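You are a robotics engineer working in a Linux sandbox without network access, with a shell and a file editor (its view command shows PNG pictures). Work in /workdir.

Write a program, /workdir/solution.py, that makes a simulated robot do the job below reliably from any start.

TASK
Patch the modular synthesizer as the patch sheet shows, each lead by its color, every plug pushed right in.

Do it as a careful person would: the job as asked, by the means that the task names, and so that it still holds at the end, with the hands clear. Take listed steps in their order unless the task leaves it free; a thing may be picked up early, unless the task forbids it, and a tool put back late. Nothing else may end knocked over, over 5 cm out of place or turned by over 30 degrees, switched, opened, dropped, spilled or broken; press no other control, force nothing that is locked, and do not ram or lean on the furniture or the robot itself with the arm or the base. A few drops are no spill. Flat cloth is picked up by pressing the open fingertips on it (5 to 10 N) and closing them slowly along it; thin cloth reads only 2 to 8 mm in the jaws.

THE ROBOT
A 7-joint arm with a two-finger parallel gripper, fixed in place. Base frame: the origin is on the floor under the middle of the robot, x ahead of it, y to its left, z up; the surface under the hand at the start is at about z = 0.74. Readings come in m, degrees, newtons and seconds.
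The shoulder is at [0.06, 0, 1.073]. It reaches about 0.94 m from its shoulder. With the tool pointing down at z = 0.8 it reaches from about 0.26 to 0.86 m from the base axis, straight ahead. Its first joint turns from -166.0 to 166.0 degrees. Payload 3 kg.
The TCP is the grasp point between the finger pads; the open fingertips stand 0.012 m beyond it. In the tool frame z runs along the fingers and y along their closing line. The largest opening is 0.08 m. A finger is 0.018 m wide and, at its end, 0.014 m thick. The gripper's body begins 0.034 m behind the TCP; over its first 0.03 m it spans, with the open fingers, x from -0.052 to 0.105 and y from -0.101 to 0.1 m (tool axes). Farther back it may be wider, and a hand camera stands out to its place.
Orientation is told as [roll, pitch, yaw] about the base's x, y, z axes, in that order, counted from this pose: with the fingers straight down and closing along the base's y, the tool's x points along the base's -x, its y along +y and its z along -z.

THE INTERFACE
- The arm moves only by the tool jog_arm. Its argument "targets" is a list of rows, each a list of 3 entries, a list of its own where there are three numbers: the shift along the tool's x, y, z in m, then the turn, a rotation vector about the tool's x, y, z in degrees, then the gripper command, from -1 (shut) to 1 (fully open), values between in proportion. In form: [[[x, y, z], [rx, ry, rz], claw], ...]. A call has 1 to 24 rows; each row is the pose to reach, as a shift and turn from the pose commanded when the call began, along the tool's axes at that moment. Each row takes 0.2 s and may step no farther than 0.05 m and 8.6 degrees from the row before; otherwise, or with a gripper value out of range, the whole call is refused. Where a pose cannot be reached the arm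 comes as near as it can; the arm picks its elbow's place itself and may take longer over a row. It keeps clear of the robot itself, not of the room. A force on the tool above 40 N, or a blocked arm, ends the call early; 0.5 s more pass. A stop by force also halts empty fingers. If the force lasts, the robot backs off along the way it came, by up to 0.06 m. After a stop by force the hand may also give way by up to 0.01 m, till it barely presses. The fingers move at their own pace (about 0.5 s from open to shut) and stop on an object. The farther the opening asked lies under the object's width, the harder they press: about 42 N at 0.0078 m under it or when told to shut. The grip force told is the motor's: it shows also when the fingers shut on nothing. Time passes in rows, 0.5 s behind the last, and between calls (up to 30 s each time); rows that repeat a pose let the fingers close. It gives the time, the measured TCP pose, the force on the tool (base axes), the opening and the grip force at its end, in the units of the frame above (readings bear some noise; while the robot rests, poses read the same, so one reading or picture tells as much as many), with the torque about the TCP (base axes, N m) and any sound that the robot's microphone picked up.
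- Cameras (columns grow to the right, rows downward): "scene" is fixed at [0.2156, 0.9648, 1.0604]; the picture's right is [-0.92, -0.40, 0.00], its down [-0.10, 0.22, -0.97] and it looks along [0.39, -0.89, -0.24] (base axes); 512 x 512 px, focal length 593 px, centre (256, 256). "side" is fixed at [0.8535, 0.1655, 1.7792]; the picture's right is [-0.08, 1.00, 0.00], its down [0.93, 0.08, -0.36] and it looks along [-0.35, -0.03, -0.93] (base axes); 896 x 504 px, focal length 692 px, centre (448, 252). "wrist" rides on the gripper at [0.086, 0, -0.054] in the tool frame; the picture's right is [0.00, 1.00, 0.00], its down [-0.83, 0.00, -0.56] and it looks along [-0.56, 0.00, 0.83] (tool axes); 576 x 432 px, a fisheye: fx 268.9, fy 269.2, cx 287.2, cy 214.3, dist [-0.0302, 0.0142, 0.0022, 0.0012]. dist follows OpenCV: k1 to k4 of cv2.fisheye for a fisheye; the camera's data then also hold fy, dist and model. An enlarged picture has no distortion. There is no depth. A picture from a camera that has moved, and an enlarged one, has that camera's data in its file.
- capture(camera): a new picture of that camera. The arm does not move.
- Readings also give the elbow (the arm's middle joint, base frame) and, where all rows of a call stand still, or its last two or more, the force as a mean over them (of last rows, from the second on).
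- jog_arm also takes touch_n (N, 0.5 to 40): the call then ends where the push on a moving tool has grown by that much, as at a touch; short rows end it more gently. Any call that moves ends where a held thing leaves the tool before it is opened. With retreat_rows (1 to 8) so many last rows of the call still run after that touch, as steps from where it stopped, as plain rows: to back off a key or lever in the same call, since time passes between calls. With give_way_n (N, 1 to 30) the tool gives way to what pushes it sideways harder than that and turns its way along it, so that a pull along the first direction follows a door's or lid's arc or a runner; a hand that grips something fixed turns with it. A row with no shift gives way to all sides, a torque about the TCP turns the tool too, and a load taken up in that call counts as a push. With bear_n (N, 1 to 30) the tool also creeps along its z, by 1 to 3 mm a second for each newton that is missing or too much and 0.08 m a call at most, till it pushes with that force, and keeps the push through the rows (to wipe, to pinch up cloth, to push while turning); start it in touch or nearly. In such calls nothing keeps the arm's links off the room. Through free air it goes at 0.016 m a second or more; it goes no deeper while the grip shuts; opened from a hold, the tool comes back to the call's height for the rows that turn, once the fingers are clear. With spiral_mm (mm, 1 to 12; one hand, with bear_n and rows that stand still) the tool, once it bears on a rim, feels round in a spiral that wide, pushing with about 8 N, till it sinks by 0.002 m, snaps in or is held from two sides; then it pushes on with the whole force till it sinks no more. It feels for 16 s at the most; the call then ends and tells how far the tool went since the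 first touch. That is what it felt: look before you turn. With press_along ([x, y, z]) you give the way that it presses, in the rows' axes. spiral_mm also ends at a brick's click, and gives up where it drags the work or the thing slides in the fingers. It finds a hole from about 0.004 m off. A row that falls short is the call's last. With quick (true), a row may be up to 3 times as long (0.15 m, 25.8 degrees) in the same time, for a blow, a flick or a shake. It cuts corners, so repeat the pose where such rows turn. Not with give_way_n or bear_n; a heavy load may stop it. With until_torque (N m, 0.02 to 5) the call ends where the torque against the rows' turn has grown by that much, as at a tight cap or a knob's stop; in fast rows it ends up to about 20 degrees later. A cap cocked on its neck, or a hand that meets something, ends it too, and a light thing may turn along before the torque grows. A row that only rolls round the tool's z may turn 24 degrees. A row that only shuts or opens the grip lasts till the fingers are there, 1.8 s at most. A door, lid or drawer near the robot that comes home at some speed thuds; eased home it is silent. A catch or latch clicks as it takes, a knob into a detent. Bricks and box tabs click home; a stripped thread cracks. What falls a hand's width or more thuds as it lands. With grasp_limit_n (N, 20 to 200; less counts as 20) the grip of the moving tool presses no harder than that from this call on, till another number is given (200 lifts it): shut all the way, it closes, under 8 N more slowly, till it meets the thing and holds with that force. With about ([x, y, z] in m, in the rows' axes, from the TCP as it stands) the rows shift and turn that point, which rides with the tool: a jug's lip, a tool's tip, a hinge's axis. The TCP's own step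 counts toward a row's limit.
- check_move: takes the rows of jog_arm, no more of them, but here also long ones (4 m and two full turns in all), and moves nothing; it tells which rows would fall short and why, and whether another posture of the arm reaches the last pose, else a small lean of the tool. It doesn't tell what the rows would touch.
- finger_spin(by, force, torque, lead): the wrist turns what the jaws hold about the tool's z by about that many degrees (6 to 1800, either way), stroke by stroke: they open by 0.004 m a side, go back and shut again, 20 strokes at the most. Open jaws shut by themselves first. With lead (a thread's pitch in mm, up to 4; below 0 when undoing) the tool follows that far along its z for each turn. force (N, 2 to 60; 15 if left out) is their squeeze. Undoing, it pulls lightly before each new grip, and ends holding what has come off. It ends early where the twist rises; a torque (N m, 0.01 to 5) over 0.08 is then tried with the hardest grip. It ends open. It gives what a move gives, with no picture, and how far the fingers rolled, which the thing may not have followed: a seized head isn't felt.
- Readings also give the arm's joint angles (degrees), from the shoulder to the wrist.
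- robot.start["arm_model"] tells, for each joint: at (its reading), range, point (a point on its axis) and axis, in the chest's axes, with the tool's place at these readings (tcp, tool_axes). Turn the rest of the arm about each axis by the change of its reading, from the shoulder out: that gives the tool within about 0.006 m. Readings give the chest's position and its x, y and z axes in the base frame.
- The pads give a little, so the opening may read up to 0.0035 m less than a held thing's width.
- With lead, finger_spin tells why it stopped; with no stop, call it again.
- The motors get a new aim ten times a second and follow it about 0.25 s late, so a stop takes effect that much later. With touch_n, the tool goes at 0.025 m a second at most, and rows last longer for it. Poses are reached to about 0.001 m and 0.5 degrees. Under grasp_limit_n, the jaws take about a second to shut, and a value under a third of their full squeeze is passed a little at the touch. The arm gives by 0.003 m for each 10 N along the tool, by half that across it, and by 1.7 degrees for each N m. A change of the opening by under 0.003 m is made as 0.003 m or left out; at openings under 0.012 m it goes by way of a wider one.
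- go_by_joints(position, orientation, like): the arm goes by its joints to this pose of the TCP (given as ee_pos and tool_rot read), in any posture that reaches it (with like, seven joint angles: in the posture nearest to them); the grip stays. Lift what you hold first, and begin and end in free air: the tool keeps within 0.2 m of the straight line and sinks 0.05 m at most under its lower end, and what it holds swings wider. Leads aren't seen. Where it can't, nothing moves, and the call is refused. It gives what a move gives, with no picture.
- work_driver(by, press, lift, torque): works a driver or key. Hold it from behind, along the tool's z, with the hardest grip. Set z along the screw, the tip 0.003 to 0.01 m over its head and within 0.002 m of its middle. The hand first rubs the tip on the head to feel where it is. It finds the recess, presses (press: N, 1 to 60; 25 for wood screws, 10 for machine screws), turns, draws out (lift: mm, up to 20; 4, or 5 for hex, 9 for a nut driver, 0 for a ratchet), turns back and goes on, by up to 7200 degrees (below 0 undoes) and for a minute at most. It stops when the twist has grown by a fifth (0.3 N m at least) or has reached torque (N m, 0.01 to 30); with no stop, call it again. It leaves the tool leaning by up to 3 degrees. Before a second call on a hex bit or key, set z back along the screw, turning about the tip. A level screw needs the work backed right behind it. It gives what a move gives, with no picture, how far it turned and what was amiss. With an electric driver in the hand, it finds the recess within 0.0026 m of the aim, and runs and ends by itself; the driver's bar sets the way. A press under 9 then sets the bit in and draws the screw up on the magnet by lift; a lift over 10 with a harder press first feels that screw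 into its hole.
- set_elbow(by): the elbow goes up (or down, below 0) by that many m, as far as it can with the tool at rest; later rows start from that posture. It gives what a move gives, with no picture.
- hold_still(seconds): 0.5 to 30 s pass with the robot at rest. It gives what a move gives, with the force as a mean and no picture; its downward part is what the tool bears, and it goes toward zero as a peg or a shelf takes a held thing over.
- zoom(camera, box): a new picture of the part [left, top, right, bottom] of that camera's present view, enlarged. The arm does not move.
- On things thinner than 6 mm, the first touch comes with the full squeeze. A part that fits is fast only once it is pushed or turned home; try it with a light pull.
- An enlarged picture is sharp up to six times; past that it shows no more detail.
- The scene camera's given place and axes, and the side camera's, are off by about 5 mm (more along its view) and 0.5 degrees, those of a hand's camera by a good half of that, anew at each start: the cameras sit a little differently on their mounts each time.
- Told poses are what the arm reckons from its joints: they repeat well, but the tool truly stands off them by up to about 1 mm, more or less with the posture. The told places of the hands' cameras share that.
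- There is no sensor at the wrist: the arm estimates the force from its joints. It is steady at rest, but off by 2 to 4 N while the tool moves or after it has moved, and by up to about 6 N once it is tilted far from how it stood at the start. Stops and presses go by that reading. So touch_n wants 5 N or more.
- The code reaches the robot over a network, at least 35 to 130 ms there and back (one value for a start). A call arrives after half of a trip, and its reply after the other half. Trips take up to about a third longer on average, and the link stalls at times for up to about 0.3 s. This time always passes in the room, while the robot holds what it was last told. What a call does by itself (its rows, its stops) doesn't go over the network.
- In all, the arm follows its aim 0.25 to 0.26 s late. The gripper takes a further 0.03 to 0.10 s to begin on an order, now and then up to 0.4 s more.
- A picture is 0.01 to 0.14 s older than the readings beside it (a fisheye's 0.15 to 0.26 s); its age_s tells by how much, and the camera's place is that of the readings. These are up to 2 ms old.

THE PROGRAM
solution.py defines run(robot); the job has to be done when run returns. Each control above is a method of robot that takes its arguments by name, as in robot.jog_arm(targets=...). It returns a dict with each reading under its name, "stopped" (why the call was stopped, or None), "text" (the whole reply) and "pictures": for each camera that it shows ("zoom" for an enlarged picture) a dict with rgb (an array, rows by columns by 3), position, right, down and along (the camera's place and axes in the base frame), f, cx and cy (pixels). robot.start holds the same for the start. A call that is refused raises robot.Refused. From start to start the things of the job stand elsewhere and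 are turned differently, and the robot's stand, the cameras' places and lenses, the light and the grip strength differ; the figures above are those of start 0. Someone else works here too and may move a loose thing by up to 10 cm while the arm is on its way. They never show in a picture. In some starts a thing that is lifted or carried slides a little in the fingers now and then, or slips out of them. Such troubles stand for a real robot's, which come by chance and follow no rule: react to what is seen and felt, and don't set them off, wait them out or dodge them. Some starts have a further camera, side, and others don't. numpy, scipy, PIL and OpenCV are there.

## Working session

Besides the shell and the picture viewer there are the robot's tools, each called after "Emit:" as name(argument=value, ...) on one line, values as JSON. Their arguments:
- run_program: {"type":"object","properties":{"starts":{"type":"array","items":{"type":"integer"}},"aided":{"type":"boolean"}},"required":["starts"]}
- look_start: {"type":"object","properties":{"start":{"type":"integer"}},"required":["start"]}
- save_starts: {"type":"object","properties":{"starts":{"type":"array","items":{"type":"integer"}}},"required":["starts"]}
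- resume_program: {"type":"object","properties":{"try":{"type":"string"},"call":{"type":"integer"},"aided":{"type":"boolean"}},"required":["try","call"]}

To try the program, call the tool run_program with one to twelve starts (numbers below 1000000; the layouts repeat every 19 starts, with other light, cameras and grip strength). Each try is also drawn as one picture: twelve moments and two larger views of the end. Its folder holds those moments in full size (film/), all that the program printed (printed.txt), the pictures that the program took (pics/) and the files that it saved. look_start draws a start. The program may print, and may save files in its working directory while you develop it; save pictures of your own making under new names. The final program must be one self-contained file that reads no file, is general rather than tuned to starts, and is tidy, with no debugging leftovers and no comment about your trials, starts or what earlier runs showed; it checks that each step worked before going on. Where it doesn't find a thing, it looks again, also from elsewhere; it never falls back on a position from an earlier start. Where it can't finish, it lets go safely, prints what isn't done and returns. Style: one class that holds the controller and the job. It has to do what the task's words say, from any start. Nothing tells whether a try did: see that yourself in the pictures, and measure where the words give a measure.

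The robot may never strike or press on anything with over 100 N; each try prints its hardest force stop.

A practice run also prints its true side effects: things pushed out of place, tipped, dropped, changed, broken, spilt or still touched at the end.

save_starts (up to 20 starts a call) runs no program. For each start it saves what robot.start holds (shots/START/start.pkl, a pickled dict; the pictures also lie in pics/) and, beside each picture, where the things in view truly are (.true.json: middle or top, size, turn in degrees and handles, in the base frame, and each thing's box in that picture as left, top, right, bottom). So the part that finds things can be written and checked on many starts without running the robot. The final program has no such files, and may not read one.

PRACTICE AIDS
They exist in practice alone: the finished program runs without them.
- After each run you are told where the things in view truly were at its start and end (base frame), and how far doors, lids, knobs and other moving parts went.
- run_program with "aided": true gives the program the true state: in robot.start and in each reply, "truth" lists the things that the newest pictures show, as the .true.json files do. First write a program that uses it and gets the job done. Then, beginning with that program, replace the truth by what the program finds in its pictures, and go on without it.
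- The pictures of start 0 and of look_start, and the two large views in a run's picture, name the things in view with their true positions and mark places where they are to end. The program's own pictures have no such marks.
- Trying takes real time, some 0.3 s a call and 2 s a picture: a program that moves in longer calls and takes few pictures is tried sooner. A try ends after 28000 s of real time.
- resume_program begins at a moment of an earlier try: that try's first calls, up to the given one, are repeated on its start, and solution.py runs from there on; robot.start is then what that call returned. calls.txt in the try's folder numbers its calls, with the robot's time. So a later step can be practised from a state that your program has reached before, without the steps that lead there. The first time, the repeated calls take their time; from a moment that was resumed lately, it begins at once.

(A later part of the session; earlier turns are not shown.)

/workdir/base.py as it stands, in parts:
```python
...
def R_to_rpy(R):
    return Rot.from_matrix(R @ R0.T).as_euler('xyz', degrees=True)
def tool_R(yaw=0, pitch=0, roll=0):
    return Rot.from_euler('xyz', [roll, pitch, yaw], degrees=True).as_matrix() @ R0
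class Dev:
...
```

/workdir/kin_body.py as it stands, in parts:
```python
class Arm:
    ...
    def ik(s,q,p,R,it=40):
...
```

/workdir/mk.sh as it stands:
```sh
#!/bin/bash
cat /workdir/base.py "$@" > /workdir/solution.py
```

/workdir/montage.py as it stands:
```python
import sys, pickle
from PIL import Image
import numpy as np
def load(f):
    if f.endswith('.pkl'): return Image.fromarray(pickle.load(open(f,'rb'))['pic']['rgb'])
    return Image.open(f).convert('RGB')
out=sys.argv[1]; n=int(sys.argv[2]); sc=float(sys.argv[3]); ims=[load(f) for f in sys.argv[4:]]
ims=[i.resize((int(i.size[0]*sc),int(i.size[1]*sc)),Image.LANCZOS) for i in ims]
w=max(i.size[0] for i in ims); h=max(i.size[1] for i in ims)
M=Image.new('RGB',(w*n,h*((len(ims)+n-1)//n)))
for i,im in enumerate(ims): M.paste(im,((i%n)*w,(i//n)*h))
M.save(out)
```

```bash
cd /workdir && ls runs/005_start0 runs/004_start0 runs/003_start0 && cat e4.py && python3 montage.py view/m.png 3 1.0 runs/005_start0/a0.pkl runs/005_start0/a1.pkl runs/005_start0/a2.pkl runs/004_start0/a3.pkl runs/004_start0/a5.pkl runs/004_start0/a7.pkl
```

```text
runs/003_start0:
calls.txt
film
film.png
pics
printed.txt
solution.py
w0.pkl
w1.pkl
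w2.pkl
w3.pkl
w4.pkl
w5.pkl
w6.pkl
w7.pkl
w8.pkl
z0_0.pkl
z0_1.pkl
z0_2.pkl
z1_1.pkl
z1_2.pkl
z2_0.pkl
z2_1.pkl
z3_0.pkl
z3_1.pkl
z3_2.pkl
z4_0.pkl
z4_1.pkl
z4_2.pkl
z5_0.pkl
z5_1.pkl
z5_2.pkl
z6_0.pkl
z6_1.pkl
z6_2.pkl
z7_0.pkl
z7_1.pkl
z7_2.pkl
z8_0.pkl
z8_1.pkl
z8_2.pkl

runs/004_start0:
a0.pkl
a1.pkl
a2.pkl
a3.pkl
a4.pkl
a5.pkl
a6.pkl
a7.pkl
a8.pkl
calls.txt
film
film.png
pics
printed.txt
solution.py

runs/005_start0:
a0.pkl
a1.pkl
a2.pkl
a3.pkl
a4.pkl
a5.pkl
a6.pkl
a7.pkl
a8.pkl
calls.txt
film
film.png
pics
printed.txt
solution.py
def zoom_at(d, cam, P, half, name):
    pic = d.pics[cam]; c = project(pic, P); H, W = pic['rgb'].shape[:2]
    c = np.clip(c, half, [W - half, H - half])
    return d.zoom(cam, [c[0]-half, c[1]-half, c[0]+half, c[1]+half], name)
def truth(o, col):
    for t in o.get('truth', []):
        if t['name'].startswith(col) or 'synth' in t['name']: print('   ', t['name'], t['centre'], t.get('yaw'), t.get('tilt'))
def run(robot):
    d = Dev(robot); d.pics = robot.start['pictures']
    yaw = 30; a = np.radians(yaw); u = np.array([np.cos(a), np.sin(a), 0])
    plug = np.array([0.42, -0.254, 0.7467])
    cc = plug + 0.0055 * u
    tcp = cc + 0.0021 * u + [0, 0, 0.0098]
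    R = tool_R(yaw, 45)
    d.move(tcp + [0, 0, 0.10], R, g=-0.35)
    d.move(tcp + [0, 0, 0.02], R); d.move(tcp, R, step=0.005, touch_n=8, hold=2)
    o = d.move(g=-1, hold=4); d.r.hold_still(seconds=0.5)
    Rg = rpy_to_R(o['tool_rot']); tip = Rg.T @ (plug - 0.0255 * u - o['ee_pos']); ax = Rg.T @ -u
    print('tip', tip, 'ax', ax)
    d.zoom('wrist', [227, 225, 347, 345], 'a0')
    d.move(tcp + [-0.03, 0, 0.10], step=0.02)
    d.move([0.40, -0.05, 0.88], tool_R(5, -45), step=0.02); d.r.hold_still(seconds=0.5)
    d.zoom('wrist', [227, 225, 347, 345], 'a1')
    C = np.array([0.587, 0.159, 0.7873]); a = np.radians(5); u = np.array([np.cos(a), np.sin(a), 0]); v = np.array([-u[1], u[0], 0])
    J = C - 0.0005 * u - 0.09426 * v
    R = tool_R(5, -45)
    P = J - R @ tip
    d.move(P + [0, 0, 0.04], R, step=0.02)
    d.move(P + [0, 0, 0.004], R, step=0.01, hold=3); d.note(d.r.hold_still(seconds=0.5))
    d.zoom('wrist', [227, 205, 347, 325], 'a2')
    zoom_at(d, 'scene', J, 43, 'a3')
    truth(d.r.capture(camera='side'), 'purple')
    for k in range(14):
        o = d.move(P + [0, 0, 0.002 - 0.002 * k], R, step=0.001, hold=3, tag=f'{k}')
        print('   depth', np.round((J - (o['ee_pos'] + rpy_to_R(o['tool_rot']) @ tip)) * 1000, 1), [l for l in o['text'].split('\n') if 'sound' in l or 'hear' in l or 'click' in l])
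        if o['wrist_force'][2] > 28: break
    print(o['text'])
    d.zoom('wrist', [227, 205, 347, 325], 'a4')
    zoom_at(d, 'scene', J, 43, 'a5')
    truth(d.r.capture(camera='side'), 'purple')
    d.move(P + [0, 0, -0.014], R, step=0.001, hold=3)
    d.move(g=-0.45, hold=4)
    d.move(d.p + [-0.03, 0, 0.03], step=0.01); d.r.hold_still(seconds=0.5)
    d.zoom('wrist', [187, 165, 387, 365], 'a6')
    d.move(d.p + [-0.05, 0, 0.1]); d.r.hold_still(seconds=0.5)
    zoom_at(d, 'scene', J, 100, 'a7')
    zoom_at(d, 'side', J, 150, 'a8')
    truth(d.r.capture(camera='side'), 'purple')
```

View /workdir/view/m.png

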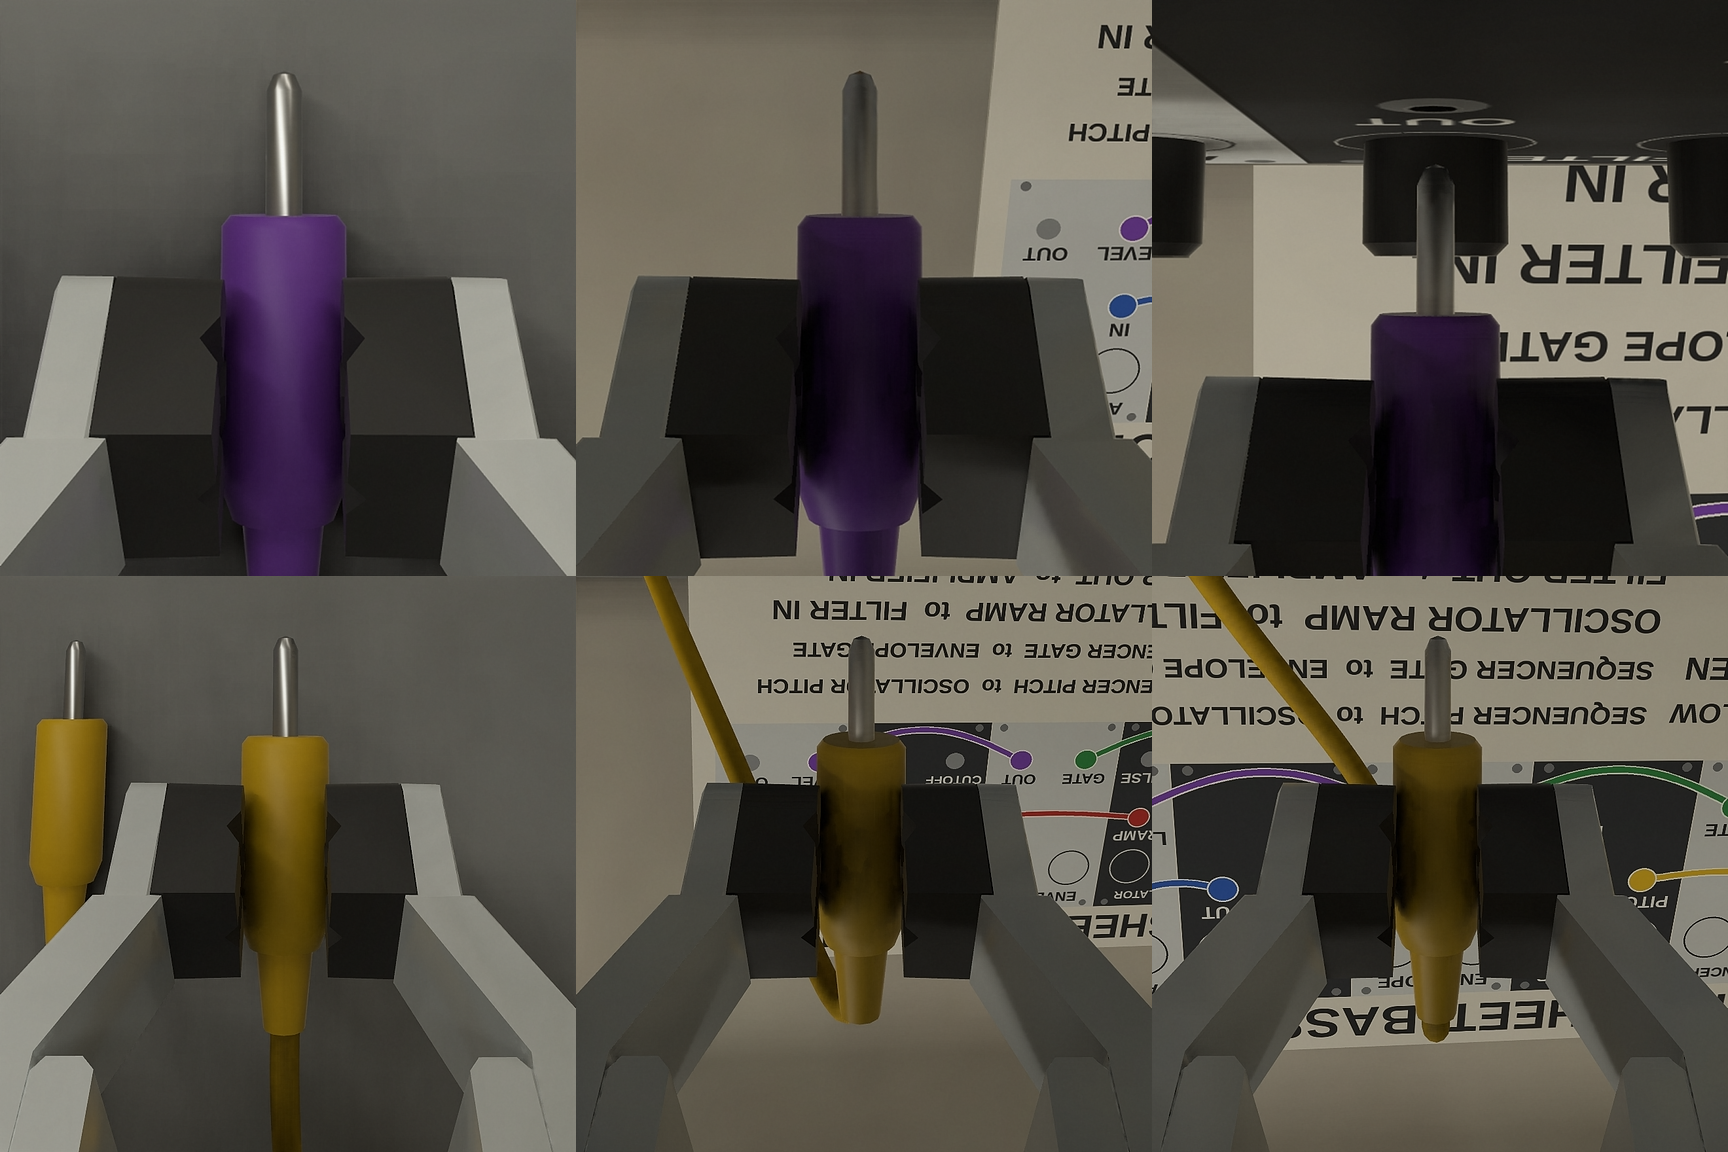

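```bash
cd /workdir && cat > e7.py <<'E'
def run(robot):
    d = Dev(robot); arm = Arm(robot.start)
    d.note = lambda o, tag='': (setattr(d, 'last', o), o)[1]
    x, y, yaw = (0.587, 0.159, 5)
    a = np.radians(yaw); u = np.array([np.cos(a), np.sin(a), 0]); v = np.array([-u[1], u[0], 0]); C = np.array([x, y, 0.74])
    def gbj(uu, vv, z, pitch, dy=0):
        p = C + uu*u + vv*v + [0,0,z]; R = tool_R(yaw+dy, pitch)
        q, e = arm.ik(np.radians([d.last['joint angles']]), p, R)
        t0 = d.last['t']; w0 = time.time()
        try:
            o = d.last = robot.go_by_joints(position=list(map(float,p)), orientation=R_to_rpy(R).tolist(), like=np.degrees(q[0]).tolist())
        except robot.Refused as e:
            print((uu,vv,z,pitch), 'refused', e); return
        d.p, d.R = p, R
        print((uu,vv,z,pitch), np.round(np.degrees(q[0])).astype(int).tolist(), np.round(o['joint angles']).astype(int).tolist(), f"dt{o['t']-t0:.1f} e{np.linalg.norm(p-o['ee_pos'])*1000:.1f}", o['stopped'], o['wrist_force'])
    gbj(-0.16, 0, 0.2, 0)
    o = robot.check_move(targets=[[[0,0,0.05],[0,0,0],1]]); print(o)
    o = robot.check_move(targets=[[[0,0,0.05],[0,0,0],1],[[-0.7,0,0.05],[0,0,0],1]]); print(o)
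    gbj(-0.16, 0, 0.05, 0)
    gbj(-0.16, 0.1, 0.03, 0)
    gbj(-0.16, 0.0, 0.018, 0)
    gbj(-0.16, 0.0, 0.12, 0)
    gbj(-0.03, 0.0, 0.07, 0)
    gbj(-0.03, 0.0, 0.058, 0)
    gbj(-0.03, 0.0, 0.12, 0)
    gbj(-0.16, 0.1, 0.12, 0)
    gbj(-0.16, 0.1, 0.04, 0)
    gbj(0.0, 0.33, 0.04, 0)
    print(d.last['text'])
E
./mk.sh kin_body.py e7.py; python3 -c "
import json; print(json.dumps(json.load(open('/workdir/shots/0/pics/000_wrist.true.json')))[:900]); print(open('/workdir/shots/0/pics/000_wrist.json').read())"; ls runs/005_start0/pics; cat runs/005_start0/pics/*zoom*.json | head -c 900
```

```text
{"time_s": 0.0, "things": [{"name": "yellow patch lead", "centre": [0.513, 0.003, 0.743], "corners": [[0.577, 0.034, 0.742], [0.557, 0.055, 0.742], [0.434, -0.028, 0.746], [0.455, -0.059, 0.746]], "top_z": 0.746, "box": [232, 154, 298, 207]}, {"name": "yellow patch plug", "centre": [0.415, -0.041, 0.746], "size": [0.012, 0.012, 0.051], "yaw": -56.0, "tilt": 90, "foot_top_z": [0.74, 0.752], "box": [229, 127, 253, 155]}, {"name": "yellow patch plug", "centre": [0.436, -0.072, 0.746], "size": [0.012, 0.012, 0.051], "yaw": -56.0, "tilt": 90, "foot_top_z": [0.74, 0.752], "box": [210, 141, 234, 169]}, {"name": "green patch lead", "centre": [0.605, 0.535, 0.743], "corners": [[0.672, 0.539, 0.742], [0.662, 0.572, 0.742], [0.521, 0.528, 0.746], [0.532, 0.491, 0.746]], "top_z": 0.746, "box": [489, 206, 513, 256]}, {"name": "green patch plug", "centre": [0.498, 0.52, 0.746], "size": [0.012, 0.012, 
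{"position": [0.2911, 0.0271, 1.1203], "right": [0.0005, 1.0, -0.0009], "down": [0.8263, 0.0, 0.5633], "along": [0.5633, -0.0009, -0.8263], "f": 268.9, "cx": 287.2, "cy": 214.3, "fy": 269.2, "dist": [-0.0302, 0.0142, 0.0022, 0.0012], "model": "fisheye", "age_s": 0.169}
000_scene.json
000_scene.png
000_side.json
000_side.png
000_wrist.json
000_wrist.png
007_zoom.json
007_zoom.png
012_zoom.json
012_zoom.png
017_zoom.json
017_zoom.png
018_zoom.json
018_zoom.png
019_side.json
019_side.png
038_zoom.json
038_zoom.png
039_zoom.json
039_zoom.png
040_side.json
040_side.png
047_zoom.json
047_zoom.png
050_zoom.json
050_zoom.png
051_zoom.json
051_zoom.png
052_side.json
052_side.png
{"position": [0.4064, -0.2617, 0.8564], "right": [-0.5006, 0.8657, -0.0013], "down": [0.8502, 0.4914, -0.1892], "along": [-0.1632, -0.0958, -0.9819], "f": 1145.2, "cx": 288.9, "cy": -45.9, "age_s": 0.163}{"position": [0.3002, -0.0589, 0.8572], "right": [-0.0839, 0.9964, -0.0026], "down": [0.1859, 0.0182, 0.9824], "along": [0.979, 0.082, -0.1867], "f": 1145.2, "cx": 288.9, "cy": -45.9, "age_s": 0.162}{"position": [0.4847, 0.0558, 0.8012], "right": [-0.0834, 0.9966, -0.0024], "down": [0.1868, 0.018, 0.9823], "along": [0.9788, 0.0815, -0.1876], "f": 1186.6, "cx": 289.0, "cy": 43.2, "age_s": 0.182}{"position": [0.2156, 0.9648, 1.0604], "right": [-0.9178, -0.397, 0.0], "down": [-0.0971, 0.2244, -0.9697], "along": [0.385, -0.89, -0.2445], "f": 3530.7, "cx": 226.2, "cy": 166.7, "age_s": 0.046}{"position": [0.4843, 0.0559, 0.7804], "right": [-0.0812, 0.9967, -0.0017], "down": [0.1784, 0.0162, 0.
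```

Emit:
run_program(starts=[0])

```text
start 0: the program ran to its end; ended at 15 s after 13 calls; force stops 1, the hardest at 71 N; side effects: none; picture: runs/009_start0/film.png
truly, at the start (base frame, m): yellow patch lead middle [0.513, 0.003, 0.743]; yellow patch plug middle [0.415, -0.041, 0.746], turned -56.0 degrees; yellow patch plug middle [0.436, -0.072, 0.746], turned -56.0 degrees; green patch lead middle [0.605, 0.535, 0.743]; green patch plug middle [0.498, 0.52, 0.746], turned -72.0 degrees; green patch plug middle [0.51, 0.484, 0.746], turned -72.0 degrees; red patch lead middle [0.657, -0.258, 0.743]; red patch plug middle [0.563, -0.205, 0.746], turned -109.0 degrees; red patch plug middle [0.55, -0.24, 0.746], turned -109.0 degrees; blue patch lead middle [0.521, 0.394, 0.743]; blue patch plug middle [0.415, 0.375, 0.746], turned -70.0 degrees; blue patch plug middle [0.428, 0.34, 0.746], turned -70.0 degrees; purple patch lead middle [0.529, -0.263, 0.743]; purple patch plug middle [0.42, -0.254, 0.746], turned -60.0 degrees; purple patch plug middle [0.439, -0.287, 0.746], turned -60.0 degrees; modular synthesizer middle [0.587, 0.159, 0.77], turned -85.0 degrees
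truly, at the end (base frame, m): yellow patch lead middle [0.51, 0.009, 0.743]; yellow patch plug middle [0.415, -0.041, 0.746], turned -56.0 degrees; yellow patch plug middle [0.438, -0.069, 0.746], turned -43.0 degrees; green patch lead middle [0.605, 0.535, 0.743]; green patch plug middle [0.498, 0.52, 0.746], turned -72.0 degrees; green patch plug middle [0.51, 0.484, 0.746], turned -72.0 degrees; red patch lead middle [0.657, -0.258, 0.743]; red patch plug middle [0.563, -0.205, 0.746], turned -109.0 degrees; red patch plug middle [0.55, -0.24, 0.746], turned -109.0 degrees; blue patch lead middle [0.521, 0.394, 0.743]; blue patch plug middle [0.415, 0.375, 0.746], turned -70.0 degrees; blue patch plug middle [0.428, 0.34, 0.746], turned -70.0 degrees; purple patch lead middle [0.529, -0.263, 0.743]; purple patch plug middle [0.42, -0.254, 0.746], turned -60.0 degrees; purple patch plug middle [0.439, -0.287, 0.746], turned -60.0 degrees; modular synthesizer middle [0.6, 0.17, 0.77], turned -93.0 degrees
(-0.16, 0, 0.2, 0) [25, -14, -4, 156, -2, 38, 18] [24, -14, -3, 156, -2, 38, 18] dt1.6 e0.7 None [0.6, -1.0, 0.1]
{'stopped': None, 'text': 'every row is in reach', 'every row is in reach': '', 'pictures': {}}
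{'stopped': None, 'text': 'would fall short: row 2 (row 2: the arm is stretched; short by 0.28 m and 0.0 degrees; no clear posture reaches the last pose from here)', 'would fall short': 'row 2 (row 2: the arm is stretched; short by 0.28 m and 0.0 degrees; no clear posture reaches the last pose from here)', 'pictures': {}}
(-0.16, 0, 0.05, 0) [24, 14, -2, 156, 3, 10, 14] [24, 14, -2, 156, 3, 10, 15] dt1.7 e0.5 None [-0.2, 0.1, 2.1]
(-0.16, 0.1, 0.03, 0) [36, 21, -1, 148, 2, 11, 28] [36, 21, -1, 148, 2, 11, 28] dt1.2 e0.7 None [0.2, -1.2, 0.5]
(-0.16, 0.0, 0.018, 0) [23, 21, -1, 154, 2, 5, 15] [22, 21, 0, 154, 2, 5, 15] dt1.2 e0.8 None [-0.7, -0.6, 0.1]
(-0.16, 0.0, 0.12, 0) [24, 0, -2, 157, 0, 23, 17] [24, 0, -2, 157, 0, 23, 17] dt1.3 e0.3 None [-0.5, 0.2, 0.4]
(-0.03, 0.0, 0.07, 0) [21, 23, -3, 133, 3, 25, 10] [20, 23, -2, 132, 2, 25, 11] dt1.5 e0.3 None [-0.8, -0.6, 0.5]
(-0.03, 0.0, 0.058, 0) [20, 25, -2, 132, 2, 23, 11] [20, 24, -2, 132, 2, 23, 11] dt0.8 e1.1 None [-0.3, -0.9, 3.6]
(-0.03, 0.0, 0.12, 0) [20, 16, -3, 133, 1, 31, 11] [20, 16, -2, 133, 1, 31, 12] dt1.0 e0.4 None [-0.2, 0.0, 1.6]
(-0.16, 0.1, 0.12, 0) [32, 5, 2, 150, 0, 25, 30] [31, 5, 3, 150, -1, 25, 30] dt1.4 e0.4 None [0.7, -0.3, 1.1]
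(-0.16, 0.1, 0.04, 0) [31, 19, 2, 148, -3, 13, 32] [32, 19, 2, 148, -3, 13, 32] dt1.2 e0.4 None [0.1, 0.1, 0.9]
(0.0, 0.33, 0.04, 0) [42, 49, 3, 89, -3, 42, 41] [39, 39, 2, 110, -3, 32, 40] dt2.0 e89.6 the force on the tool passed its limit at 71 N (the readings are from after the stop); the commanded pose is now the measured one [-0.7, -0.9, -0.3]
t: 14.9
ee_pos: [0.5259, 0.4043, 0.7748]
tool_rot: [-0.9, 0.3, 3.2]
wrist_force: [-0.7, -0.9, -0.3]
torque: [0.19, -0.03, 0.11]
opening: 0.0799
grip_force: 0.1
joint angles: [39.2, 38.7, 1.8, 110.0, -3.1, 32.2, 40.0]
elbow: [0.2609, 0.167, 1.268]
chest position: [-0.0, 0.0002, 1.0729]
chest axes: [[1.0, 0.0, 0.0], [0.0, 1.0, 0.0], [0.0, 0.0, 1.0]]
stops so far: 1, the hardest at 71 N
stopped: the force on the tool passed its limit at 71 N (the readings are from after the stop); the commanded pose is now the measured one
```

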